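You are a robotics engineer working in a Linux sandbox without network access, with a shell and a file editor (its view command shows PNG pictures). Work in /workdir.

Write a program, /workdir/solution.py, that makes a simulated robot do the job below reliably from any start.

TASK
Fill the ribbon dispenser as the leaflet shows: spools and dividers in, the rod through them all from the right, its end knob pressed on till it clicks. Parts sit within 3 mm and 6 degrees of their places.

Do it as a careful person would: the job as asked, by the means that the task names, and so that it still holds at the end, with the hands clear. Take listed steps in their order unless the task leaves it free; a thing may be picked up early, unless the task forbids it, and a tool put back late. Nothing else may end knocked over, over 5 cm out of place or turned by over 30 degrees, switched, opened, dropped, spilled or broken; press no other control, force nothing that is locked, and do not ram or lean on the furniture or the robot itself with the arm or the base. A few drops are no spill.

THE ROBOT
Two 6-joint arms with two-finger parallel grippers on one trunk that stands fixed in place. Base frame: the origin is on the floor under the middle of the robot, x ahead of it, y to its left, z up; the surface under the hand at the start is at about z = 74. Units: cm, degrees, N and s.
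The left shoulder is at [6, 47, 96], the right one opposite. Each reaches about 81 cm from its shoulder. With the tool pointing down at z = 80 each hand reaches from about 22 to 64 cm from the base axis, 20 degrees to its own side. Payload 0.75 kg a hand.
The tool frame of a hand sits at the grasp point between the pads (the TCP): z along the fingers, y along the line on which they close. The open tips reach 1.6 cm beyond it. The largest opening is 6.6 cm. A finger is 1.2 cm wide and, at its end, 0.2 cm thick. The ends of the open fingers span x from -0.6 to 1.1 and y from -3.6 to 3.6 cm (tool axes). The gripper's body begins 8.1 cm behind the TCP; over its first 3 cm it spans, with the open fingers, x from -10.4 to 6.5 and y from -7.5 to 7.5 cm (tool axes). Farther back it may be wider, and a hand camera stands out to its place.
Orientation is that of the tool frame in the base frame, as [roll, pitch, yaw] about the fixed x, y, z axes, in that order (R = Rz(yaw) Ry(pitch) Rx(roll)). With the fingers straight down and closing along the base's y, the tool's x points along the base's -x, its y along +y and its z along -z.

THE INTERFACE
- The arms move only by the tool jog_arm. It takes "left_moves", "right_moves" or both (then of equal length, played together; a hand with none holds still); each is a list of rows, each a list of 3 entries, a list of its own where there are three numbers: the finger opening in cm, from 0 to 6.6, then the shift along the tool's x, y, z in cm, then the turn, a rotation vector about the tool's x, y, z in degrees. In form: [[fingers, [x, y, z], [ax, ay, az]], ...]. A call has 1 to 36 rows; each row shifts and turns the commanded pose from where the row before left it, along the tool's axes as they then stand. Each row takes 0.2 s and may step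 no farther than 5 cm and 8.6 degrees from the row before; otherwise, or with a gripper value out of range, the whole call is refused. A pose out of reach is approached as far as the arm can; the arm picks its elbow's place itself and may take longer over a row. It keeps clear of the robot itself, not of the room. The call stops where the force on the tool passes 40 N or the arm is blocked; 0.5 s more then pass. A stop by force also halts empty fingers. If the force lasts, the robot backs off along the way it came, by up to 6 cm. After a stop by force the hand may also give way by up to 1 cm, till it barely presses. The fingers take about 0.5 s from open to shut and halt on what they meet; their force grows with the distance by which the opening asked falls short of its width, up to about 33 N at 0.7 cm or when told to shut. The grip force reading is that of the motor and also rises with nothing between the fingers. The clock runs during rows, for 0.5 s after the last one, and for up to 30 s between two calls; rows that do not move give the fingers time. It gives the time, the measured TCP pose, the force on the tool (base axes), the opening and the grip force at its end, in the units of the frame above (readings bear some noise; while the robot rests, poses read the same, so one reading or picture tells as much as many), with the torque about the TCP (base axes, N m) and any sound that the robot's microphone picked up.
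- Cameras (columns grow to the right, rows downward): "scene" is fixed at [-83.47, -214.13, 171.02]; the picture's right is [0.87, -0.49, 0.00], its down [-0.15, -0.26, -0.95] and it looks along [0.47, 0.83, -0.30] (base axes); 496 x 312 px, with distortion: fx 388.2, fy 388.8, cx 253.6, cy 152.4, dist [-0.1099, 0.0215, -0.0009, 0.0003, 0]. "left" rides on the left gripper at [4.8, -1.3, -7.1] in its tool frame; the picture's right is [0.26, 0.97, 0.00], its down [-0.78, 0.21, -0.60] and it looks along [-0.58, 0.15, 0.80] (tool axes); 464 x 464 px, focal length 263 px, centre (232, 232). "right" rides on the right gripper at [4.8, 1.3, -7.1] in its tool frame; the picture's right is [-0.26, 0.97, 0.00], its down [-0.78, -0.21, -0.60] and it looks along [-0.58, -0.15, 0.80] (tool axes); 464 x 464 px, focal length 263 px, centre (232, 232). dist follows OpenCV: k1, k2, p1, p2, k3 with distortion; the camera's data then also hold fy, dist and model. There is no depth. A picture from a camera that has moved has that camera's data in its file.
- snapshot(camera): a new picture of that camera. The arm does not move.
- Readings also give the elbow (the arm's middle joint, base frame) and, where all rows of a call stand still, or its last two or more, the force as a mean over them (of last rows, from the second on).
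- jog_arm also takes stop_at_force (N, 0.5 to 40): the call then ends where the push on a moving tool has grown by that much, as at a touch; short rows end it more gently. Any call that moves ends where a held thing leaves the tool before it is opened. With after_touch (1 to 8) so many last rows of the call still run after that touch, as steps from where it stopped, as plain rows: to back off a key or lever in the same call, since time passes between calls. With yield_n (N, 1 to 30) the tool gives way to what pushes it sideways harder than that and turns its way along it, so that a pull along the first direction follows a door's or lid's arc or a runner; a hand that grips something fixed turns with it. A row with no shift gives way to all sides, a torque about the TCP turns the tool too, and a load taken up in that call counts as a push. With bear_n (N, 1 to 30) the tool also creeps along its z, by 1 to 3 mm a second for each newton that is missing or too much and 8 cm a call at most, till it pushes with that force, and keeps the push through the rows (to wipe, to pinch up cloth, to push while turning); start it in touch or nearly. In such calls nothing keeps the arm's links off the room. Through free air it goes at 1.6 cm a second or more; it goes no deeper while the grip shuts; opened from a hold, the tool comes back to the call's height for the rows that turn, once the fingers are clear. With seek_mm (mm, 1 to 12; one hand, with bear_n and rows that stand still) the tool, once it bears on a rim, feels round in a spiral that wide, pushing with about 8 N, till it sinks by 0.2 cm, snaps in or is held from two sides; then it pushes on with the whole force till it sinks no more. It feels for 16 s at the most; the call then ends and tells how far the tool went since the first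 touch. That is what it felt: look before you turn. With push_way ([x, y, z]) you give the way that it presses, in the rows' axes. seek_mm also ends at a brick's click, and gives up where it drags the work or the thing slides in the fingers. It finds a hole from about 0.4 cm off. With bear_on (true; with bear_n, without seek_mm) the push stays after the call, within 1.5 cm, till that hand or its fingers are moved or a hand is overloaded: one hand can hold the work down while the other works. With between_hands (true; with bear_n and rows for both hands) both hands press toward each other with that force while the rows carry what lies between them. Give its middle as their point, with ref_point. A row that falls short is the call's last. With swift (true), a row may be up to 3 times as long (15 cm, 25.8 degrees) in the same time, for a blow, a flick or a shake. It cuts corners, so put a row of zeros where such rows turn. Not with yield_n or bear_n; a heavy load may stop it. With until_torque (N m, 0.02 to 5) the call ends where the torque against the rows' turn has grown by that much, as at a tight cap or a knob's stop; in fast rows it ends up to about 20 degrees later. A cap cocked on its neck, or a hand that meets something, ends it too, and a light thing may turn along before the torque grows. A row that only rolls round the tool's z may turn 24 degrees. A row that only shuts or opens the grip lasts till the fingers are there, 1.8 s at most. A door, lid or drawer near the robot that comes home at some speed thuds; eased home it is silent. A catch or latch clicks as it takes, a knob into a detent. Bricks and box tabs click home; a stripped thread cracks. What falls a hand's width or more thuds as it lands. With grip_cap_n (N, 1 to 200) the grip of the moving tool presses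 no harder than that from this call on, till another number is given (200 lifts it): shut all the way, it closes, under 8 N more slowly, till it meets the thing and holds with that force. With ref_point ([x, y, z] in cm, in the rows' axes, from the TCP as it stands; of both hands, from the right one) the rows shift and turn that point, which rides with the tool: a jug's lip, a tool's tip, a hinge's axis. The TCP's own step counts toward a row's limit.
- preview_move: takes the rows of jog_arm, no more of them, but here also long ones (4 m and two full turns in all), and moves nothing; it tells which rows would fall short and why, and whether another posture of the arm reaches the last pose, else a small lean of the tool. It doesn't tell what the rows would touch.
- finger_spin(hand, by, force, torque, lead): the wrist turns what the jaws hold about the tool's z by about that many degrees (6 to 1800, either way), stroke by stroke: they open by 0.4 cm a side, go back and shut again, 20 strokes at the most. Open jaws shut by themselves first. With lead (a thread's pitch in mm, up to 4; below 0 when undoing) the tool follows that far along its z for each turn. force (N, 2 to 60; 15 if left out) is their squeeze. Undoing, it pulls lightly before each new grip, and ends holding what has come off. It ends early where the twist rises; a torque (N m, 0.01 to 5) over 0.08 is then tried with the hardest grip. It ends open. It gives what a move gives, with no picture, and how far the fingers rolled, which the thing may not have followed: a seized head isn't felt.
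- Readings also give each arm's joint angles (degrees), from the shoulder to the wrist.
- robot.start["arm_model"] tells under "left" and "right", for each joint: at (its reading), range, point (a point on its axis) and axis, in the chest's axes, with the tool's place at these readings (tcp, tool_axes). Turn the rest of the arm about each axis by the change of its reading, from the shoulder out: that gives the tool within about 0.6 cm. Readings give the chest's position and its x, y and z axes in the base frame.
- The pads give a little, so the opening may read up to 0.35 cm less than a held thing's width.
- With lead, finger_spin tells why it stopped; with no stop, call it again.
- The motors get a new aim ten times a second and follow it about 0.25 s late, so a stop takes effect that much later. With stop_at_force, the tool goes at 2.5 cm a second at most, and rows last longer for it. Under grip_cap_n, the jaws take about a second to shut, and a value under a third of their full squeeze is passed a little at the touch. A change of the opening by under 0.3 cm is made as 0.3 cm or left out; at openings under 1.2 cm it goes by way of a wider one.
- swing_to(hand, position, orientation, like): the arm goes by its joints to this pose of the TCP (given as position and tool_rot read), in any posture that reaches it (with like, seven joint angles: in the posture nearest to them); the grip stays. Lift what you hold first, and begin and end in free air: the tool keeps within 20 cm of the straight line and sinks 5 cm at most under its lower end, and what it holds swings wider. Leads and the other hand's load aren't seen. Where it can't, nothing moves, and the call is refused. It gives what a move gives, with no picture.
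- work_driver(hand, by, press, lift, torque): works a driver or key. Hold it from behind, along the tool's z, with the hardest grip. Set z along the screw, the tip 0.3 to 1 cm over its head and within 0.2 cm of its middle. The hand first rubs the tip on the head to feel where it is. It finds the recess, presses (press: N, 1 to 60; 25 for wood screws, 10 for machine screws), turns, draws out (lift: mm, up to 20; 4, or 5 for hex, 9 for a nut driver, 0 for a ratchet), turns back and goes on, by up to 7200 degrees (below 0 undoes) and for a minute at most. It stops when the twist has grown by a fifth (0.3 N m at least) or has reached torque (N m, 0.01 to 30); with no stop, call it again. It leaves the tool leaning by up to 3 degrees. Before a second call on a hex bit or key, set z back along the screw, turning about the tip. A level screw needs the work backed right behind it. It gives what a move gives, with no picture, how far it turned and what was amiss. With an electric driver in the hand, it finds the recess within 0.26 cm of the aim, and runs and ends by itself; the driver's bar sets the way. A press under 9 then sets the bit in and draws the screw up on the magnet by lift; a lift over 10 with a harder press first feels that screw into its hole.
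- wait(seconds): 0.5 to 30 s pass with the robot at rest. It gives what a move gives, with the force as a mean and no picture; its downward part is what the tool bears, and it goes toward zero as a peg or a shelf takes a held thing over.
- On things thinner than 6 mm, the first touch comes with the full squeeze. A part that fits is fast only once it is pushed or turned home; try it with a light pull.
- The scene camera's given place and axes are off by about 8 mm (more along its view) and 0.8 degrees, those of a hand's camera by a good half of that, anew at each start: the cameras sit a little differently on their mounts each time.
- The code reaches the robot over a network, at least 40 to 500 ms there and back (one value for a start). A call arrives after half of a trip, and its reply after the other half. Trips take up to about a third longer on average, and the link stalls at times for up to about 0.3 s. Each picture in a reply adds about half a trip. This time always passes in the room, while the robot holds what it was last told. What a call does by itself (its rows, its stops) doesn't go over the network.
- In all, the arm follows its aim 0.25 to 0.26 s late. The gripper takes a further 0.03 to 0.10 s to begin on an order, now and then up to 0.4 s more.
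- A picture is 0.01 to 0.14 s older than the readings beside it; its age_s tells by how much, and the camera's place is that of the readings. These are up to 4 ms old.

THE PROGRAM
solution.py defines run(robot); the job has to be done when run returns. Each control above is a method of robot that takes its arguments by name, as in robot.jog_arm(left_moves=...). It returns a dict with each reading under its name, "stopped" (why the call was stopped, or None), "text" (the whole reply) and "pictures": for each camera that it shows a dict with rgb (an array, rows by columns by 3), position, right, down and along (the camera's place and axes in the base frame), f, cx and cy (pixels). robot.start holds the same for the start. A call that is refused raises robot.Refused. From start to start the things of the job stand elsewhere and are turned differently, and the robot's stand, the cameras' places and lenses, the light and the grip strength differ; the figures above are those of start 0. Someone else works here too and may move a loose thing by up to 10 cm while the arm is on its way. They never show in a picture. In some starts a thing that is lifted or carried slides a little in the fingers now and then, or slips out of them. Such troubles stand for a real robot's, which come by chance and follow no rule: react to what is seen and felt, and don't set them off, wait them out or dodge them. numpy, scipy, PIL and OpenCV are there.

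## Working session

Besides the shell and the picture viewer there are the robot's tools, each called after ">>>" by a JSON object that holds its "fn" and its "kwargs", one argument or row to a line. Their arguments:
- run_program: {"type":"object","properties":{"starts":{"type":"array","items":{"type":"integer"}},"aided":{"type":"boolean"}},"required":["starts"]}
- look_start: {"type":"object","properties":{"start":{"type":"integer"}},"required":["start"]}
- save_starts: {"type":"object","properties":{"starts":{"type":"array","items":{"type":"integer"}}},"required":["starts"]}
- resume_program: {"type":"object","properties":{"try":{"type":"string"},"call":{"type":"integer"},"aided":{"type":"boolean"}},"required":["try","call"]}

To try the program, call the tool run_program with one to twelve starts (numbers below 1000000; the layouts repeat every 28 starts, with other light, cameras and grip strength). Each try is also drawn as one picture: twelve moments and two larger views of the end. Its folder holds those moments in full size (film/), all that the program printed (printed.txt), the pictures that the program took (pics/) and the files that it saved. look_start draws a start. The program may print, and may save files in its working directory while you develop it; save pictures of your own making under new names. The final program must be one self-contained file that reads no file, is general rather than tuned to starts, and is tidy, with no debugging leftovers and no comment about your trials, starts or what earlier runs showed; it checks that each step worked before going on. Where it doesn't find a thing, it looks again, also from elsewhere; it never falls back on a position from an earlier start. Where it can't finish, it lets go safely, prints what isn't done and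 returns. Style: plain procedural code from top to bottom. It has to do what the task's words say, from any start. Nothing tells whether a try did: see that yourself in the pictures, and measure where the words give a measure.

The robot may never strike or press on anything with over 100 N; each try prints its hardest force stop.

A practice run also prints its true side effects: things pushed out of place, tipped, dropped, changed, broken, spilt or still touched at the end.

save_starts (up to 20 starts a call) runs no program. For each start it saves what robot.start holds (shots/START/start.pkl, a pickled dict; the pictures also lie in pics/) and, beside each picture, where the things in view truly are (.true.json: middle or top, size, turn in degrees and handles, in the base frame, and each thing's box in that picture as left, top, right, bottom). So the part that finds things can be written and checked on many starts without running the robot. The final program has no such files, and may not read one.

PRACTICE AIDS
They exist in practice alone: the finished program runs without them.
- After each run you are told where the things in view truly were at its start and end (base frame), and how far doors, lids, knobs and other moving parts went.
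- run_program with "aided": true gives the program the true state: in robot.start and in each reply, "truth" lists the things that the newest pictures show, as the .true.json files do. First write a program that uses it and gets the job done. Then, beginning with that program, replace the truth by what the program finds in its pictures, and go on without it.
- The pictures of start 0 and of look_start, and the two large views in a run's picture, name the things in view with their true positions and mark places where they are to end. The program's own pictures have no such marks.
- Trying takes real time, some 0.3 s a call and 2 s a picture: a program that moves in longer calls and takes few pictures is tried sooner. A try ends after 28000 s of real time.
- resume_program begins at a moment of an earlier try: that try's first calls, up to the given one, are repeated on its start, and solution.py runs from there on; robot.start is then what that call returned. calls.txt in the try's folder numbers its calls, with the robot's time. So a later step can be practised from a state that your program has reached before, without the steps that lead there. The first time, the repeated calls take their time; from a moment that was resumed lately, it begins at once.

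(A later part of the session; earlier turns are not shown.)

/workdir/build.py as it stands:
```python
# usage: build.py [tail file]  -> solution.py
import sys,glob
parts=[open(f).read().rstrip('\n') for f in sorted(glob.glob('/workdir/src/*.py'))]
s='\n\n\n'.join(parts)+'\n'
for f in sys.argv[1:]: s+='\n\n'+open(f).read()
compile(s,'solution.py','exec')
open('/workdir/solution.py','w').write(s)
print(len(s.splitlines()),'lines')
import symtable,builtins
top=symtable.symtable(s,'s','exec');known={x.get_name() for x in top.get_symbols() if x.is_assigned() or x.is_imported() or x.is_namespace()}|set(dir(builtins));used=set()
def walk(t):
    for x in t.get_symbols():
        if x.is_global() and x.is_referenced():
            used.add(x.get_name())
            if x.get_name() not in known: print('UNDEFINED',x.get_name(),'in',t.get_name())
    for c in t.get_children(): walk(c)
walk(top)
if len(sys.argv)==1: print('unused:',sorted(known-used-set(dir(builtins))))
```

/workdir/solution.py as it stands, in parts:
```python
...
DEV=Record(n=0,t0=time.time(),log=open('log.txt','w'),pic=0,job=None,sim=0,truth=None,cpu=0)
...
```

```bash
cd /workdir && python3 build.py && awk 'length>120' solution.py | wc -l && grep -c "DEV\|pickle\|truth\|imwrite" solution.py; cp solution.py solution_final_candidate.py; rm -rf src_v6; cp -r src src_v6; md5sum solution.py
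```

```text
2144 lines
unused: ['run']
0
0
22df6f945f9e71aa65585f979ebc5363  solution.py
```

>>> {"fn": "run_program", "kwargs": {
  "starts": [140,141,143,146,147,148,149,152,154]
}}

```text
start 140: the program ran to its end; ended at 814 s after 393 calls; force stops 0; side effects: none; picture: runs/037_start140/film.png
truly, at the start (base frame, cm): red satin spool middle [57.9, 38.8, 76.5], turned 104.0 degrees; yellow satin spool middle [38.7, 40.8, 77.6], turned -90.0 degrees; green satin spool middle [60.3, 30.9, 76.5], turned 167.0 degrees; blue satin spool middle [54.2, 44.0, 77.4], turned 61.0 degrees; purple satin spool middle [36.8, 37.1, 77.4], turned 7.0 degrees; spool divider middle [50.5, -6.2, 78.8], turned -90.0 degrees; spool divider middle [50.5, -10.7, 78.8], turned -90.0 degrees; spool divider middle [50.5, -15.2, 78.8], turned -90.0 degrees; spool divider middle [50.5, -19.7, 78.8], turned -90.0 degrees; spool rod middle [32.6, -12.8, 76.9], turned -180.0 degrees; end knob middle [34.7, 24.3, 76.3], turned -87.0 degrees; ribbon holder middle [41.7, 8.8, 78.1], turned -90.0 degrees; ribbon dispenser board middle [41.7, 8.8, 75.5], turned -90.0 degrees
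truly, at the end (base frame, cm): red satin spool middle [41.8, 15.2, 78.8], turned 90.0 degrees; yellow satin spool middle [41.8, 12.1, 78.8], turned -90.0 degrees; green satin spool middle [41.8, 8.9, 78.8], turned 90.0 degrees; blue satin spool middle [41.8, 5.8, 78.8], turned 90.0 degrees; purple satin spool middle [41.8, 2.3, 78.8], turned -90.0 degrees; spool divider middle [41.8, 13.7, 80.0], turned 90.0 degrees; spool divider middle [41.8, 10.5, 80.0], turned 90.0 degrees; spool divider middle [41.8, 7.3, 80.0], turned 90.0 degrees; spool divider middle [41.9, 4.1, 80.0], turned 90.0 degrees; spool rod middle [41.8, 8.5, 78.7], turned -180.0 degrees; end knob middle [41.8, 18.6, 78.7], turned 1.0 degrees; ribbon holder middle [41.8, 8.9, 78.1], turned -90.0 degrees; ribbon dispenser board middle [41.7, 8.8, 75.5], turned -90.0 degrees; leaflet middle [68.1, 1.1, 87.3], turned -90.0 degrees
The dispenser is filled.

start 141: the program ran to its end; ended at 796 s after 401 calls; force stops 0; side effects: none; picture: runs/037_start141/film.png
truly, at the start (base frame, cm): red satin spool middle [58.7, 28.4, 76.5], turned 4.0 degrees; yellow satin spool middle [38.4, 39.3, 77.4], turned -119.0 degrees; green satin spool middle [52.9, 17.1, 77.4], turned 149.0 degrees; blue satin spool middle [55.9, 43.4, 75.1], turned 139.0 degrees; purple satin spool middle [45.1, 31.1, 77.4], turned -107.0 degrees; spool divider middle [50.5, -11.2, 78.8], turned -90.0 degrees; spool divider middle [50.5, -15.7, 78.8], turned -90.0 degrees; spool divider middle [50.5, -20.2, 78.8], turned -90.0 degrees; spool divider middle [50.5, -24.7, 78.8], turned -90.0 degrees; spool rod middle [32.6, -17.8, 76.9], turned -180.0 degrees; end knob middle [34.7, 19.3, 76.3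], turned -90.0 degrees; ribbon holder middle [41.7, 3.8, 78.1], turned -90.0 degrees; ribbon dispenser board middle [41.7, 3.8, 75.5], turned -90.0 degrees; leaflet middle [73.5, 1.6, 87.3], turned -94.0 degrees
truly, at the end (base frame, cm): red satin spool middle [41.9, 10.4, 78.8], turned -90.0 degrees; yellow satin spool middle [41.9, 7.1, 78.8], turned -90.0 degrees; green satin spool middle [41.9, 4.1, 78.8], turned 90.0 degrees; blue satin spool middle [41.9, 0.9, 78.8], turned 90.0 degrees; purple satin spool middle [41.9, -2.4, 78.8], turned -90.0 degrees; spool divider middle [41.9, 8.8, 80.0], turned 90.0 degrees; spool divider middle [41.9, 5.6, 80.0], turned 90.0 degrees; spool divider middle [41.9, 2.4, 80.0], turned 90.0 degrees; spool divider middle [41.9, -0.8, 80.0], turned 90.0 degrees; spool rod middle [41.8, 3.7, 78.7], turned -180.0 degrees; end knob middle [41.8, 13.8, 78.7], turned 180.0 degrees; ribbon holder middle [41.9, 4.0, 78.1], turned -90.0 degrees; ribbon dispenser board middle [41.8, 3.9, 75.5], turned -90.0 degrees
The dispenser is filled.

start 143: the program ran to its end; ended at 719 s after 373 calls; force stops 0; side effects: none; picture: runs/037_start143/film.png
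truly, at the start (base frame, cm): red satin spool middle [44.2, 32.8, 77.6], turned -90.0 degrees; yellow satin spool middle [32.6, 37.0, 77.4], turned -72.0 degrees; green satin spool middle [49.0, 28.8, 77.4], turned -91.0 degrees; blue satin spool middle [51.6, 42.8, 76.5], turned 24.0 degrees; purple satin spool middle [37.9, 32.0, 77.4], turned -166.0 degrees; spool divider middle [45.5, -6.2, 78.8], turned -90.0 degrees; spool divider middle [45.5, -10.7, 78.8], turned -90.0 degrees; spool divider middle [45.5, -15.2, 78.8], turned -90.0 degrees; spool divider middle [45.5, -19.7, 78.8], turned -90.0 degrees; spool rod middle [27.6, -12.8, 76.9], turned -180.0 degrees; ribbon holder middle [36.7, 8.8, 78.1], turned -90.0 degrees; ribbon dispenser board middle [36.7, 8.8, 75.5], turned -90.0 degrees; leaflet middle [72.4, 15.6, 87.3], turned -91.0 degrees
truly, at the end (base frame, cm): red satin spool middle [36.7, 15.3, 78.8], turned -90.0 degrees; yellow satin spool middle [36.7, 12.1, 78.8], turned -90.0 degrees; green satin spool middle [36.7, 8.9, 78.8], turned -90.0 degrees; blue satin spool middle [36.7, 5.7, 78.8], turned -90.0 degrees; purple satin spool middle [36.7, 2.4, 78.8], turned 90.0 degrees; spool divider middle [36.7, 13.7, 80.0], turned 90.0 degrees; spool divider middle [36.7, 10.5, 80.0], turned 90.0 degrees; spool divider middle [36.7, 7.3, 80.0], turned 90.0 degrees; spool divider middle [36.8, 4.1, 80.0], turned 90.0 degrees; spool rod middle [36.7, 8.6, 78.7], turned -180.0 degrees; end knob middle [36.7, 18.7, 78.7], turned 0.0 degrees; ribbon holder middle [36.7, 8.9, 78.1], turned -90.0 degrees; ribbon dispenser board middle [36.7, 8.8, 75.5], turned -90.0 degrees
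The dispenser is filled.

start 146: the program ran to its end; ended at 694 s after 394 calls; force stops 0; side effects: none; picture: runs/037_start146/film.png
truly, at the start (base frame, cm): red satin spool middle [55.2, 32.9, 76.5], turned 139.0 degrees; yellow satin spool middle [33.7, 40.8, 77.6], turned -90.0 degrees; green satin spool middle [48.1, 18.4, 77.4], turned 82.0 degrees; blue satin spool middle [48.4, 38.2, 77.4], turned 131.0 degrees; purple satin spool middle [37.8, 27.7, 77.4], turned -117.0 degrees; spool divider middle [45.5, -6.2, 78.8], turned -90.0 degrees; spool divider middle [45.5, -10.7, 78.8], turned -90.0 degrees; spool divider middle [45.5, -15.2, 78.8], turned -90.0 degrees; spool divider middle [45.5, -19.7, 78.8], turned -90.0 degrees; spool rod middle [27.6, -12.8, 76.9], turned -180.0 degrees; ribbon holder middle [36.7, 8.8, 78.1], turned -90.0 degrees; ribbon dispenser board middle [36.7, 8.8, 75.5], turned -90.0 degrees; leaflet middle [65.4, 3.8, 87.3], turned -91.0 degrees
truly, at the end (base frame, cm): red satin spool middle [36.8, 15.2, 78.8], turned 90.0 degrees; yellow satin spool middle [36.8, 12.1, 78.8], turned -90.0 degrees; green satin spool middle [36.8, 9.0, 78.8], turned 90.0 degrees; blue satin spool middle [36.8, 5.9, 78.8], turned 90.0 degrees; purple satin spool middle [36.8, 2.7, 78.8], turned -90.0 degrees; spool divider middle [36.8, 13.8, 80.0], turned 90.0 degrees; spool divider middle [36.8, 10.6, 80.0], turned 90.0 degrees; spool divider middle [36.8, 7.4, 80.0], turned 90.0 degrees; spool divider middle [36.8, 4.2, 80.0], turned 90.0 degrees; spool rod middle [36.7, 8.7, 78.7], turned 180.0 degrees; ribbon holder middle [36.8, 9.0, 78.1], turned -90.0 degrees; ribbon dispenser board middle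 [36.7, 8.9, 75.5], turned -90.0 degrees; leaflet middle [65.4, 3.8, 87.3], turned -91.0 degrees
The dispenser is filled.

start 147: the program ran to its end; ended at 740 s after 417 calls; force stops 0; side effects: none; picture: runs/037_start147/film.png
truly, at the start (base frame, cm): red satin spool middle [52.9, 25.2, 77.4], turned -114.0 degrees; yellow satin spool middle [37.0, 39.2, 77.4], turned -55.0 degrees; green satin spool middle [51.3, 16.0, 77.4], turned 94.0 degrees; blue satin spool middle [50.0, 43.9, 75.1], turned 49.0 degrees; purple satin spool middle [36.4, 30.8, 77.4], turned 113.0 degrees; spool divider middle [50.5, -11.2, 78.8], turned -90.0 degrees; spool divider middle [50.5, -15.7, 78.8], turned -90.0 degrees; spool divider middle [50.5, -20.2, 78.8], turned -90.0 degrees; spool divider middle [50.5, -24.7, 78.8], turned -90.0 degrees; spool rod middle [32.6, -17.8, 76.9], turned -180.0 degrees; end knob middle [34.7, 19.3, 76.3], turned -102.0 degrees; ribbon holder middle [41.7, 3.8, 78.1], turned -90.0 degrees; ribbon dispenser board middle [41.7, 3.8, 75.5], turned -90.0 degrees
truly, at the end (base frame, cm): red satin spool middle [41.8, 10.3, 78.8], turned -90.0 degrees; yellow satin spool middle [41.8, 7.1, 78.8], turned -90.0 degrees; green satin spool middle [41.8, 3.8, 78.8], turned 90.0 degrees; blue satin spool middle [41.8, 0.7, 78.8], turned 90.0 degrees; purple satin spool middle [41.8, -2.5, 78.8], turned 90.0 degrees; spool divider middle [41.8, 8.7, 80.0], turned 90.0 degrees; spool divider middle [41.8, 5.6, 80.0], turned 90.0 degrees; spool divider middle [41.8, 2.3, 80.0], turned 90.0 degrees; spool divider middle [41.8, -0.9, 80.0], turned 90.0 degrees; spool rod middle [41.8, 3.6, 78.7], turned 180.0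 degrees; ribbon holder middle [41.8, 3.9, 78.1], turned -90.0 degrees; ribbon dispenser board middle [41.7, 3.8, 75.5], turned -90.0 degrees
The dispenser is filled.

start 148: the program ran to its end; ended at 797 s after 451 calls; force stops 0; side effects: none; picture: runs/037_start148/film.png
truly, at the start (base frame, cm): red satin spool middle [49.9, 24.3, 77.4], turned 136.0 degrees; yellow satin spool middle [38.7, 35.8, 77.6], turned -90.0 degrees; green satin spool middle [50.8, 10.5, 77.4], turned -8.0 degrees; blue satin spool middle [60.4, 30.5, 76.5], turned 10.0 degrees; purple satin spool middle [43.5, 27.3, 77.4], turned 171.0 degrees; spool divider middle [50.5, -11.2, 78.8], turned -90.0 degrees; spool divider middle [50.5, -15.7, 78.8], turned -90.0 degrees; spool divider middle [50.5, -20.2, 78.8], turned -90.0 degrees; spool divider middle [50.5, -24.7, 78.8], turned -90.0 degrees; spool rod middle [32.6, -17.8, 76.9], turned -180.0 degrees; end knob middle [34.7, 19.3, 76.3], turned -90.0 degrees; ribbon holder middle [41.7, 3.8, 78.1], turned -90.0 degrees; ribbon dispenser board middle [41.7, 3.8, 75.5], turned -90.0 degrees
truly, at the end (base frame, cm): red satin spool middle [41.7, 10.3, 78.8], turned 90.0 degrees; yellow satin spool middle [41.7, 7.2, 78.8], turned -90.0 degrees; green satin spool middle [41.7, 3.9, 78.8], turned -90.0 degrees; blue satin spool middle [41.7, 0.8, 78.8], turned -90.0 degrees; purple satin spool middle [41.7, -2.5, 78.8], turned 90.0 degrees; spool divider middle [41.6, 8.7, 80.0], turned 90.0 degrees; spool divider middle [41.7, 5.5, 80.0], turned 90.0 degrees; spool divider middle [41.7, 2.3, 80.0], turned 90.0 degrees; spool divider middle [41.7, -0.9, 80.0], turned 90.0 degrees; spool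 rod middle [41.7, 3.6, 78.7], turned -180.0 degrees; end knob middle [41.6, 13.7, 78.7], turned 1.0 degrees; ribbon holder middle [41.7, 3.9, 78.1], turned -90.0 degrees; ribbon dispenser board middle [41.7, 3.8, 75.5], turned -90.0 degrees
The dispenser is filled.

start 149: the program ran to its end; ended at 943 s after 449 calls; force stops 0; side effects: none; picture: runs/037_start149/film.png
truly, at the start (base frame, cm): red satin spool middle [44.2, 32.8, 77.6], turned -90.0 degrees; yellow satin spool middle [33.7, 40.8, 77.6], turned -90.0 degrees; green satin spool middle [53.2, 28.1, 75.1], turned 58.0 degrees; blue satin spool middle [52.1, 38.1, 76.5], turned 158.0 degrees; purple satin spool middle [37.9, 29.7, 77.4], turned 180.0 degrees; spool divider middle [45.5, -6.2, 78.8], turned -90.0 degrees; spool divider middle [45.5, -10.7, 78.8], turned -90.0 degrees; spool divider middle [45.5, -15.2, 78.8], turned -90.0 degrees; spool divider middle [45.5, -19.7, 78.8], turned -90.0 degrees; spool rod middle [27.6, -12.8, 76.9], turned -180.0 degrees; end knob middle [29.7, 24.3, 76.3], turned -90.0 degrees; ribbon holder middle [36.7, 8.8, 78.1], turned -90.0 degrees; ribbon dispenser board middle [36.7, 8.8, 75.5], turned -90.0 degrees; leaflet middle [71.7, -4.2, 87.3], turned -86.0 degrees
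truly, at the end (base frame, cm): red satin spool middle [36.8, 15.2, 78.8], turned -90.0 degrees; yellow satin spool middle [36.8, 12.1, 78.8], turned -90.0 degrees; green satin spool middle [36.8, 9.0, 78.8], turned 90.0 degrees; blue satin spool middle [36.8, 5.6, 78.8], turned 90.0 degrees; purple satin spool middle [36.8, 2.6, 78.8], turned 90.0 degrees; spool divider middle [36.8, 13.7, 80.0], turned 90.0 degrees; spool divider middle [36.8, 10.5, 80.0], turned 90.0 degrees; spool divider middle [36.8, 7.3, 80.0], turned 90.0 degrees; spool divider middle [36.8, 4.1, 80.0], turned 90.0 degrees; spool rod middle [36.8, 8.6, 78.7], turned -180.0 degrees; end knob middle [36.7, 18.7, 78.7], turned 0.0 degrees; ribbon holder middle [36.8, 8.9, 78.1], turned -90.0 degrees; ribbon dispenser board middle [36.7, 8.8, 75.5], turned -90.0 degrees
The dispenser is filled.

start 152: the program ran to its end; ended at 830 s after 429 calls; force stops 0; side effects: none; picture: runs/037_start152/film.png
truly, at the start (base frame, cm): red satin spool middle [57.1, 29.4, 76.5], turned -118.0 degrees; yellow satin spool middle [38.7, 40.8, 77.6], turned -90.0 degrees; green satin spool middle [58.1, 16.6, 76.5], turned -76.0 degrees; blue satin spool middle [58.4, 35.6, 75.1], turned 43.0 degrees; purple satin spool middle [41.8, 29.0, 77.4], turned -118.0 degrees; spool divider middle [50.5, -6.2, 78.8], turned -90.0 degrees; spool divider middle [50.5, -10.7, 78.8], turned -90.0 degrees; spool divider middle [50.5, -15.2, 78.8], turned -90.0 degrees; spool divider middle [50.5, -19.7, 78.8], turned -90.0 degrees; spool rod middle [32.6, -12.8, 76.9], turned -180.0 degrees; end knob middle [34.7, 24.3, 76.3], turned -90.0 degrees; ribbon holder middle [41.7, 8.8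, 78.1], turned -90.0 degrees; ribbon dispenser board middle [41.7, 8.8, 75.5], turned -90.0 degrees; leaflet middle [75.7, 0.2, 87.3], turned -87.0 degrees
truly, at the end (base frame, cm): red satin spool middle [41.8, 15.5, 78.8], turned -90.0 degrees; yellow satin spool middle [41.8, 12.2, 78.8], turned -90.0 degrees; green satin spool middle [41.8, 9.2, 78.8], turned -90.0 degrees; blue satin spool middle [41.8, 6.0, 78.8], turned 90.0 degrees; purple satin spool middle [41.8, 2.8, 78.8], turned -90.0 degrees; spool divider middle [41.7, 13.9, 80.0], turned 90.0 degrees; spool divider middle [41.8, 10.7, 80.0], turned 90.0 degrees; spool divider middle [41.8, 7.4, 80.0], turned 90.0 degrees; spool divider middle [41.7, 4.3, 80.0], turned 90.0 degrees; spool rod middle [41.8, 8.8, 78.7], turned -180.0 degrees; end knob middle [41.8, 18.9, 78.7], turned 0.0 degrees; ribbon holder middle [41.8, 9.1, 78.1], turned -90.0 degrees; ribbon dispenser board middle [41.7, 9.0, 75.5], turned -90.0 degrees
Trouble: the blue is not where it was
The dispenser is filled.

start 154: the program ran to its end; ended at 785 s after 412 calls; force stops 0; side effects: none; picture: runs/037_start154/film.png
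truly, at the start (base frame, cm): red satin spool middle [56.2, 24.6, 76.5], turned 177.0 degrees; yellow satin spool middle [38.7, 37.4, 77.4], turned -172.0 degrees; green satin spool middle [52.4, 12.5, 77.4], turned 154.0 degrees; blue satin spool middle [51.9, 32.3, 77.4], turned -72.0 degrees; purple satin spool middle [40.2, 22.7, 77.4], turned -13.0 degrees; spool divider middle [50.5, -11.2, 78.8], turned -90.0 degrees; spool divider middle [50.5, -15.7, 78.8], turned -90.0 degrees; spool divider middle [50.5, -20.2, 78.8], turned -90.0 degrees; spool divider middle [50.5, -24.7, 78.8], turned -90.0 degrees; spool rod middle [32.6, -17.8, 76.9], turned -180.0 degrees; end knob middle [34.7, 19.3, 76.3], turned -90.0 degrees; ribbon holder middle [41.7, 3.8, 78.1], turned -90.0 degrees; ribbon dispenser board middle [41.7, 3.8, 75.5], turned -90.0 degrees
truly, at the end (base frame, cm): red satin spool middle [41.7, 10.2, 78.8], turned 90.0 degrees; yellow satin spool middle [41.7, 7.0, 78.8], turned 90.0 degrees; green satin spool middle [41.8, 3.8, 78.8], turned 90.0 degrees; blue satin spool middle [41.8, 0.8, 78.8], turned -90.0 degrees; purple satin spool middle [41.8, -2.4, 78.8], turned -90.0 degrees; spool divider middle [41.7, 8.7, 80.0], turned 90.0 degrees; spool divider middle [41.8, 5.5, 80.0], turned 90.0 degrees; spool divider middle [41.8, 2.3, 80.0], turned 90.0 degrees; spool divider middle [41.8, -0.9, 80.0], turned 90.0 degrees; spool rod middle [41.8, 3.6, 78.7], turned -180.0 degrees; ribbon holder middle [41.8, 3.9, 78.1], turned -90.0 degrees; ribbon dispenser board middle [41.7, 3.8, 75.5], turned -90.0 degrees
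Trouble: something is in the way of the left hand
The dispenser is filled.
```

>>> {"fn": "run_program", "kwargs": {
  "starts": [155,156,157,159,160,161,162,163,167]
}}

```text
start 155: the program ran to its end; ended at 691 s after 393 calls; force stops 0; side effects: none; picture: runs/038_start155/film.png
truly, at the start (base frame, cm): red satin spool middle [49.4, 24.8, 77.4], turned 148.0 degrees; yellow satin spool middle [33.7, 35.8, 77.6], turned -90.0 degrees; green satin spool middle [52.3, 14.7, 76.5], turned 174.0 degrees; blue satin spool middle [53.0, 39.7, 76.5], turned -28.0 degrees; purple satin spool middle [37.8, 22.3, 77.4], turned 53.0 degrees; spool divider middle [45.5, -11.2, 78.8], turned -90.0 degrees; spool divider middle [45.5, -15.7, 78.8], turned -90.0 degrees; spool divider middle [45.5, -20.2, 78.8], turned -90.0 degrees; spool divider middle [45.5, -24.7, 78.8], turned -90.0 degrees; spool rod middle [27.6, -17.8, 76.9], turned -180.0 degrees; end knob middle [29.7, 19.3, 76.3], turned -90.0 degrees; ribbon holder middle [36.7, 3.8, 78.1], turned -90.0 degrees; ribbon dispenser board middle [36.7, 3.8, 75.5], turned -90.0 degrees
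truly, at the end (base frame, cm): red satin spool middle [36.9, 10.4, 78.8], turned 90.0 degrees; yellow satin spool middle [36.8, 7.2, 78.8], turned -90.0 degrees; green satin spool middle [36.8, 3.8, 78.8], turned 90.0 degrees; blue satin spool middle [36.9, 0.7, 78.8], turned -90.0 degrees; purple satin spool middle [36.8, -2.3, 78.8], turned 90.0 degrees; spool divider middle [36.9, 8.7, 80.0], turned 90.0 degrees; spool divider middle [36.9, 5.6, 80.0], turned 90.0 degrees; spool divider middle [36.9, 2.4, 80.0], turned 90.0 degrees; spool divider middle [36.9, -0.8, 80.0], turned 90.0 degrees; spool rod middle [36.9, 3.7, 78.7], turned -180.0 degrees; ribbon holder middle [36.8, 4.0, 78.1], turned -90.0 degrees; ribbon dispenser board middle [36.8, 3.9, 75.5], turned -90.0 degrees
The dispenser is filled.

start 156: the program ran to its end; ended at 764 s after 415 calls; force stops 0; side effects: none; picture: runs/038_start156/film.png
truly, at the start (base frame, cm): red satin spool middle [49.2, 37.8, 77.6], turned -90.0 degrees; yellow satin spool middle [38.7, 45.8, 77.6], turned -90.0 degrees; green satin spool middle [58.4, 28.7, 76.5], turned 21.0 degrees; blue satin spool middle [59.5, 44.4, 76.5], turned -3.0 degrees; purple satin spool middle [40.1, 31.2, 77.4], turned -92.0 degrees; spool divider middle [50.5, -1.2, 78.8], turned -90.0 degrees; spool divider middle [50.5, -5.7, 78.8], turned -90.0 degrees; spool divider middle [50.5, -10.2, 78.8], turned -90.0 degrees; spool divider middle [50.5, -14.7, 78.8], turned -90.0 degrees; spool rod middle [32.6, -7.8, 76.9], turned -180.0 degrees; end knob middle [34.7, 29.3, 76.3], turned -90.0 degrees; ribbon holder middle [41.7, 13.8, 78.1], turned -90.0 degrees; ribbon dispenser board middle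 [41.7, 13.8, 75.5], turned -90.0 degrees
truly, at the end (base frame, cm): red satin spool middle [41.8, 20.3, 78.8], turned -90.0 degrees; yellow satin spool middle [41.8, 17.2, 78.8], turned -90.0 degrees; green satin spool middle [41.8, 14.0, 78.8], turned -90.0 degrees; blue satin spool middle [41.8, 10.7, 78.8], turned -90.0 degrees; purple satin spool middle [41.8, 7.6, 78.8], turned -90.0 degrees; spool divider middle [41.9, 18.7, 80.0], turned 90.0 degrees; spool divider middle [41.8, 15.6, 80.0], turned 90.0 degrees; spool divider middle [41.9, 12.4, 80.0], turned 90.0 degrees; spool divider middle [41.9, 9.2, 80.0], turned 90.0 degrees; spool rod middle [41.9, 13.7, 78.7], turned -180.0 degrees; end knob middle [41.8, 23.8, 78.7], turned 0.0 degrees; ribbon holder middle [41.8, 14.0, 78.1], turned -90.0 degrees; ribbon dispenser board middle [41.8, 13.9, 75.5], turned -90.0 degrees
The dispenser is filled.

start 157: the program ran to its end; ended at 735 s after 397 calls; force stops 0; side effects: none; picture: runs/038_start157/film.png
truly, at the start (base frame, cm): red satin spool middle [59.5, 33.1, 76.5], turned -71.0 degrees; yellow satin spool middle [38.7, 35.8, 77.6], turned -90.0 degrees; green satin spool middle [58.5, 21.1, 76.5], turned -80.0 degrees; blue satin spool middle [53.5, 38.2, 77.4], turned 34.0 degrees; purple satin spool middle [43.9, 26.3, 77.4], turned 116.0 degrees; spool divider middle [50.5, -11.2, 78.8], turned -90.0 degrees; spool divider middle [50.5, -15.7, 78.8], turned -90.0 degrees; spool divider middle [50.5, -20.2, 78.8], turned -90.0 degrees; spool divider middle [50.5, -24.7, 78.8], turned -90.0 degrees; spool rod middle [32.6, -17.8, 76.9], turned -180.0 degrees; end knob middle [34.7, 19.3, 76.3], turned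 -90.0 degrees; ribbon holder middle [41.7, 3.8, 78.1], turned -90.0 degrees; ribbon dispenser board middle [41.7, 3.8, 75.5], turned -90.0 degrees; leaflet middle [71.5, -4.4, 87.3], turned -83.0 degrees
truly, at the end (base frame, cm): red satin spool middle [41.7, 10.3, 78.8], turned -90.0 degrees; yellow satin spool middle [41.7, 7.1, 78.8], turned -90.0 degrees; green satin spool middle [41.7, 4.0, 78.8], turned -90.0 degrees; blue satin spool middle [41.7, 0.9, 78.8], turned -90.0 degrees; purple satin spool middle [41.7, -2.3, 78.8], turned 90.0 degrees; spool divider middle [41.7, 8.8, 80.0], turned 90.0 degrees; spool divider middle [41.8, 5.6, 80.0], turned 90.0 degrees; spool divider middle [41.7, 2.4, 80.0], turned 90.0 degrees; spool divider middle [41.7, -0.8, 80.0], turned 90.0 degrees; spool rod middle [41.7, 3.7, 78.7], turned -180.0 degrees; end knob middle [41.7, 13.8, 78.7], turned 0.0 degrees; ribbon holder middle [41.7, 4.0, 78.1], turned -90.0 degrees; ribbon dispenser board middle [41.7, 3.9, 75.5], turned -90.0 degrees; leaflet middle [71.5, -4.4, 87.3], turned -83.0 degrees
The dispenser is filled.

start 159: the program ran to its end; ended at 705 s after 412 calls; force stops 0; side effects: none; picture: runs/038_start159/film.png
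truly, at the start (base frame, cm): red satin spool middle [44.2, 37.8, 77.6], turned -90.0 degrees; yellow satin spool middle [33.7, 45.8, 77.6], turned -90.0 degrees; green satin spool middle [64.1, 31.2, 76.5], turned 91.0 degrees; blue satin spool middle [53.1, 44.4, 76.5], turned 101.0 degrees; purple satin spool middle [37.6, 32.6, 77.4], turned 147.0 degrees; spool divider middle [45.5, -1.2, 78.8], turned -90.0 degrees; spool divider middle [45.5, -5.7, 78.8], turned -90.0 degrees; spool divider middle [45.5, -10.2, 78.8], turned -90.0 degrees; spool divider middle [45.5, -14.7, 78.8], turned -90.0 degrees; spool rod middle [27.6, -7.8, 76.9], turned -180.0 degrees; end knob middle [29.7, 29.3, 76.3], turned -90.0 degrees; ribbon holder middle [36.7, 13.8, 78.1], turned -90.0 degrees; ribbon dispenser board middle [36.7, 13.8, 75.5], turned -90.0 degrees; leaflet middle [72.8, 4.0, 87.3], turned -101.0 degrees
truly, at the end (base frame, cm): red satin spool middle [36.7, 20.4, 78.8], turned -90.0 degrees; yellow satin spool middle [36.7, 17.2, 78.8], turned -90.0 degrees; green satin spool middle [36.7, 14.1, 78.8], turned 90.0 degrees; blue satin spool middle [36.7, 10.7, 78.8], turned 90.0 degrees; purple satin spool middle [36.7, 7.8, 78.8], turned 90.0 degrees; spool divider middle [36.6, 18.8, 80.0], turned 90.0 degrees; spool divider middle [36.6, 15.6, 80.0], turned 90.0 degrees; spool divider middle [36.7, 12.4, 80.0], turned 90.0 degrees; spool divider middle [36.7, 9.2, 80.0], turned 90.0 degrees; spool rod middle [36.7, 13.7, 78.7], turned 180.0 degrees; end knob middle [36.7, 23.8, 78.7], turned 177.0 degrees; ribbon holder middle [36.7, 14.0, 78.1], turned -90.0 degrees; ribbon dispenser board middle [36.7, 13.9, 75.5], turned -90.0 degrees
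The dispenser is filled.

start 160: the program ran to its end; ended at 778 s after 377 calls; force stops 0; side effects: none; picture: runs/038_start160/film.png
truly, at the start (base frame, cm): red satin spool middle [47.8, 26.4, 77.4], turned -30.0 degrees; yellow satin spool middle [33.7, 35.8, 77.6], turned -90.0 degrees; green satin spool middle [53.1, 17.8, 76.5], turned 84.0 degrees; blue satin spool middle [48.5, 33.0, 77.4], turned -125.0 degrees; purple satin spool middle [37.0, 23.3, 77.4], turned -55.0 degrees; spool divider middle [45.5, -11.2, 78.8], turned -90.0 degrees; spool divider middle [45.5, -15.7, 78.8], turned -90.0 degrees; spool divider middle [45.5, -20.2, 78.8], turned -90.0 degrees; spool divider middle [45.5, -24.7, 78.8], turned -90.0 degrees; spool rod middle [27.6, -17.8, 76.9], turned -180.0 degrees; end knob middle [29.7, 19.3, 76.3], turned -90.0 degrees; ribbon holder middle [36.7, 3.8, 78.1], turned -90.0 degrees; ribbon dispenser board middle [36.7, 3.8, 75.5], turned -90.0 degrees; leaflet middle [72.2, -1.9, 87.3], turned -96.0 degrees
truly, at the end (base frame, cm): red satin spool middle [36.8, 10.3, 78.8], turned -90.0 degrees; yellow satin spool middle [36.8, 7.2, 78.8], turned -90.0 degrees; green satin spool middle [36.8, 3.8, 78.8], turned 90.0 degrees; blue satin spool middle [36.8, 0.8, 78.8], turned -90.0 degrees; purple satin spool middle [36.8, -2.4, 78.8], turned -90.0 degrees; spool divider middle [36.8, 8.7, 80.0], turned 90.0 degrees; spool divider middle [36.8, 5.5, 80.0], turned 90.0 degrees; spool divider middle [36.9, 2.3, 80.0], turned 90.0 degrees; spool divider middle [36.9, -0.8, 80.0], turned 90.0 degrees; spool rod middle [36.9, 3.6, 78.7], turned 180.0 degrees; end knob middle [36.9, 13.7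, 78.7], turned 0.0 degrees; ribbon holder middle [36.8, 3.9, 78.1], turned -90.0 degrees; ribbon dispenser board middle [36.7, 3.8, 75.5], turned -90.0 degrees
The dispenser is filled.

start 161: the program ran to its end; ended at 847 s after 407 calls; force stops 0; side effects: none; picture: runs/038_start161/film.png
truly, at the start (base frame, cm): red satin spool middle [58.9, 29.9, 77.4], turned -101.0 degrees; yellow satin spool middle [43.7, 35.8, 77.6], turned -90.0 degrees; green satin spool middle [57.8, 17.4, 77.4], turned -13.0 degrees; blue satin spool middle [55.8, 44.4, 75.1], turned -113.0 degrees; purple satin spool middle [42.1, 24.6, 77.4], turned -80.0 degrees; spool divider middle [55.5, -11.2, 78.8], turned -90.0 degrees; spool divider middle [55.5, -15.7, 78.8], turned -90.0 degrees; spool divider middle [55.5, -20.2, 78.8], turned -90.0 degrees; spool divider middle [55.5, -24.7, 78.8], turned -90.0 degrees; spool rod middle [37.6, -17.8, 76.9], turned -180.0 degrees; end knob middle [39.7, 19.3, 76.3], turned -90.0 degrees; ribbon holder middle [46.7, 3.8, 78.1], turned -90.0 degrees; ribbon dispenser board middle [46.7, 3.8, 75.5], turned -90.0 degrees
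truly, at the end (base frame, cm): red satin spool middle [46.8, 10.3, 78.8], turned -90.0 degrees; yellow satin spool middle [46.8, 7.2, 78.8], turned -90.0 degrees; green satin spool middle [46.8, 3.9, 78.8], turned -90.0 degrees; blue satin spool middle [46.8, 0.7, 78.8], turned -90.0 degrees; purple satin spool middle [46.8, -2.3, 78.8], turned -90.0 degrees; spool divider middle [46.7, 8.8, 80.0], turned 90.0 degrees; spool divider middle [46.8, 5.6, 80.0], turned 90.0 degrees; spool divider middle [46.8, 2.4, 80.0], turned 90.0 degrees; spool divider middle [46.7, -0.8, 80.0], turned 90.0 degrees; spool rod middle [46.8, 3.6, 78.7], turned -180.0 degrees; end knob middle [46.8, 13.8, 78.7], turned 0.0 degrees; ribbon holder middle [46.8, 4.0, 78.1], turned -90.0 degrees; ribbon dispenser board middle [46.7, 3.9, 75.5], turned -90.0 degrees
The dispenser is filled.

start 162: the program ran to its end; ended at 756 s after 389 calls; force stops 0; side effects: none; picture: runs/038_start162/film.png
truly, at the start (base frame, cm): red satin spool middle [44.2, 32.8, 77.6], turned -90.0 degrees; yellow satin spool middle [31.4, 37.0, 77.4], turned -109.0 degrees; green satin spool middle [52.3, 29.5, 76.5], turned -25.0 degrees; blue satin spool middle [53.5, 38.4, 76.5], turned 23.0 degrees; purple satin spool middle [33.7, 32.8, 77.6], turned -90.0 degrees; spool divider middle [45.5, -6.2, 78.8], turned -90.0 degrees; spool divider middle [45.5, -10.7, 78.8], turned -90.0 degrees; spool divider middle [45.5, -15.2, 78.8], turned -90.0 degrees; spool divider middle [45.5, -19.7, 78.8], turned -90.0 degrees; spool rod middle [27.6, -12.8, 76.9], turned -180.0 degrees; end knob middle [29.7, 24.3, 76.3], turned -90.0 degrees; ribbon holder middle [36.7,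 8.8, 78.1], turned -90.0 degrees; ribbon dispenser board middle [36.7, 8.8, 75.5], turned -90.0 degrees
truly, at the end (base frame, cm): red satin spool middle [36.8, 15.4, 78.8], turned -90.0 degrees; yellow satin spool middle [36.8, 12.2, 78.8], turned -90.0 degrees; green satin spool middle [36.8, 8.9, 78.8], turned -90.0 degrees; blue satin spool middle [36.8, 5.8, 78.8], turned -90.0 degrees; purple satin spool middle [36.8, 2.7, 78.8], turned -90.0 degrees; spool divider middle [36.8, 13.8, 80.0], turned 90.0 degrees; spool divider middle [36.9, 10.6, 80.0], turned 90.0 degrees; spool divider middle [36.8, 7.4, 80.0], turned 90.0 degrees; spool divider middle [36.8, 4.2, 80.0], turned 90.0 degrees; spool rod middle [36.8, 8.7, 78.7], turned -180.0 degrees; end knob middle [36.8, 18.8, 78.7], turned 1.0 degrees; ribbon holder middle [36.8, 9.0, 78.1], turned -90.0 degrees; ribbon dispenser board middle [36.7, 8.9, 75.5], turned -90.0 degrees
The dispenser is filled.

start 163: the program ran to its end; ended at 756 s after 409 calls; force stops 0; side effects: none; picture: runs/038_start163/film.png
truly, at the start (base frame, cm): red satin spool middle [52.7, 30.2, 77.4], turned -114.0 degrees; yellow satin spool middle [38.7, 35.8, 77.6], turned -90.0 degrees; green satin spool middle [70.4, 19.2, 76.5], turned 99.0 degrees; blue satin spool middle [56.1, 43.0, 75.1], turned 99.0 degrees; purple satin spool middle [38.7, 27.8, 77.6], turned -90.0 degrees; spool divider middle [50.5, -11.2, 78.8], turned -90.0 degrees; spool divider middle [50.5, -15.7, 78.8], turned -90.0 degrees; spool divider middle [50.5, -20.2, 78.8], turned -90.0 degrees; spool divider middle [50.5, -24.7, 78.8], turned -90.0 degrees; spool rod middle [32.6, -17.8, 76.9], turned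 -180.0 degrees; end knob middle [34.7, 19.3, 76.3], turned -90.0 degrees; ribbon holder middle [41.7, 3.8, 78.1], turned -90.0 degrees; ribbon dispenser board middle [41.7, 3.8, 75.5], turned -90.0 degrees; leaflet middle [70.7, -9.1, 87.3], turned -77.0 degrees
truly, at the end (base frame, cm): red satin spool middle [41.8, 10.1, 78.8], turned -90.0 degrees; yellow satin spool middle [41.8, 7.1, 78.8], turned -90.0 degrees; green satin spool middle [41.8, 4.0, 78.8], turned 90.0 degrees; blue satin spool middle [41.8, 0.6, 78.8], turned -90.0 degrees; purple satin spool middle [41.8, -2.5, 78.8], turned -90.0 degrees; spool divider middle [41.8, 8.6, 80.0], turned 90.0 degrees; spool divider middle [41.8, 5.4, 80.0], turned 90.0 degrees; spool divider middle [41.8, 2.3, 80.0], turned 90.0 degrees; spool divider middle [41.8, -0.9, 80.0], turned 90.0 degrees; spool rod middle [41.8, 3.5, 78.7], turned -180.0 degrees; end knob middle [41.8, 13.6, 78.7], turned 0.0 degrees; ribbon holder middle [41.8, 3.8, 78.1], turned -90.0 degrees; ribbon dispenser board middle [41.7, 3.8, 75.5], turned -90.0 degrees; leaflet middle [70.7, -9.1, 87.3], turned -77.0 degrees
The dispenser is filled.

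start 167: the program ran to its end; ended at 870 s after 410 calls; force stops 0; side effects: none; picture: runs/038_start167/film.png
truly, at the start (base frame, cm): red satin spool middle [54.4, 22.4, 77.4], turned 76.0 degrees; yellow satin spool middle [34.7, 44.5, 75.1], turned 50.0 degrees; green satin spool middle [53.7, 16.8, 77.4], turned -137.0 degrees; blue satin spool middle [51.7, 39.6, 77.4], turned 100.0 degrees; purple satin spool middle [39.2, 31.8, 77.4], turned -130.0 degrees; spool divider middle [50.5, -11.2, 78.8], turned -90.0 degrees; spool divider middle [50.5, -15.7, 78.8], turned -90.0 degrees; spool divider middle [50.5, -20.2, 78.8], turned -90.0 degrees; spool divider middle [50.5, -24.7, 78.8], turned -90.0 degrees; spool rod middle [32.6, -17.8, 76.9], turned -180.0 degrees; end knob middle [34.7, 19.3, 76.3], turned -90.0 degrees; ribbon holder middle [41.7, 3.8, 78.1], turned -90.0 degrees; ribbon dispenser board middle [41.7, 3.8, 75.5], turned -90.0 degrees
truly, at the end (base frame, cm): red satin spool middle [41.9, 10.3, 78.8], turned 90.0 degrees; yellow satin spool middle [41.9, 7.1, 78.8], turned 90.0 degrees; green satin spool middle [41.9, 4.0, 78.8], turned -90.0 degrees; blue satin spool middle [41.9, 0.9, 78.8], turned 90.0 degrees; purple satin spool middle [41.9, -2.3, 78.8], turned -90.0 degrees; spool divider middle [41.9, 8.8, 80.0], turned 90.0 degrees; spool divider middle [41.9, 5.6, 80.0], turned 90.0 degrees; spool divider middle [41.9, 2.4, 80.0], turned 90.0 degrees; spool divider middle [41.9, -0.8, 80.0], turned 90.0 degrees; spool rod middle [41.9, 3.7, 78.7], turned -180.0 degrees; end knob middle [41.8, 13.8, 78.7], turned 0.0 degrees; ribbon holder middle [41.9, 4.0, 78.1], turned -90.0 degrees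; ribbon dispenser board middle [41.8, 3.9, 75.5], turned -90.0 degrees
The dispenser is filled.
```

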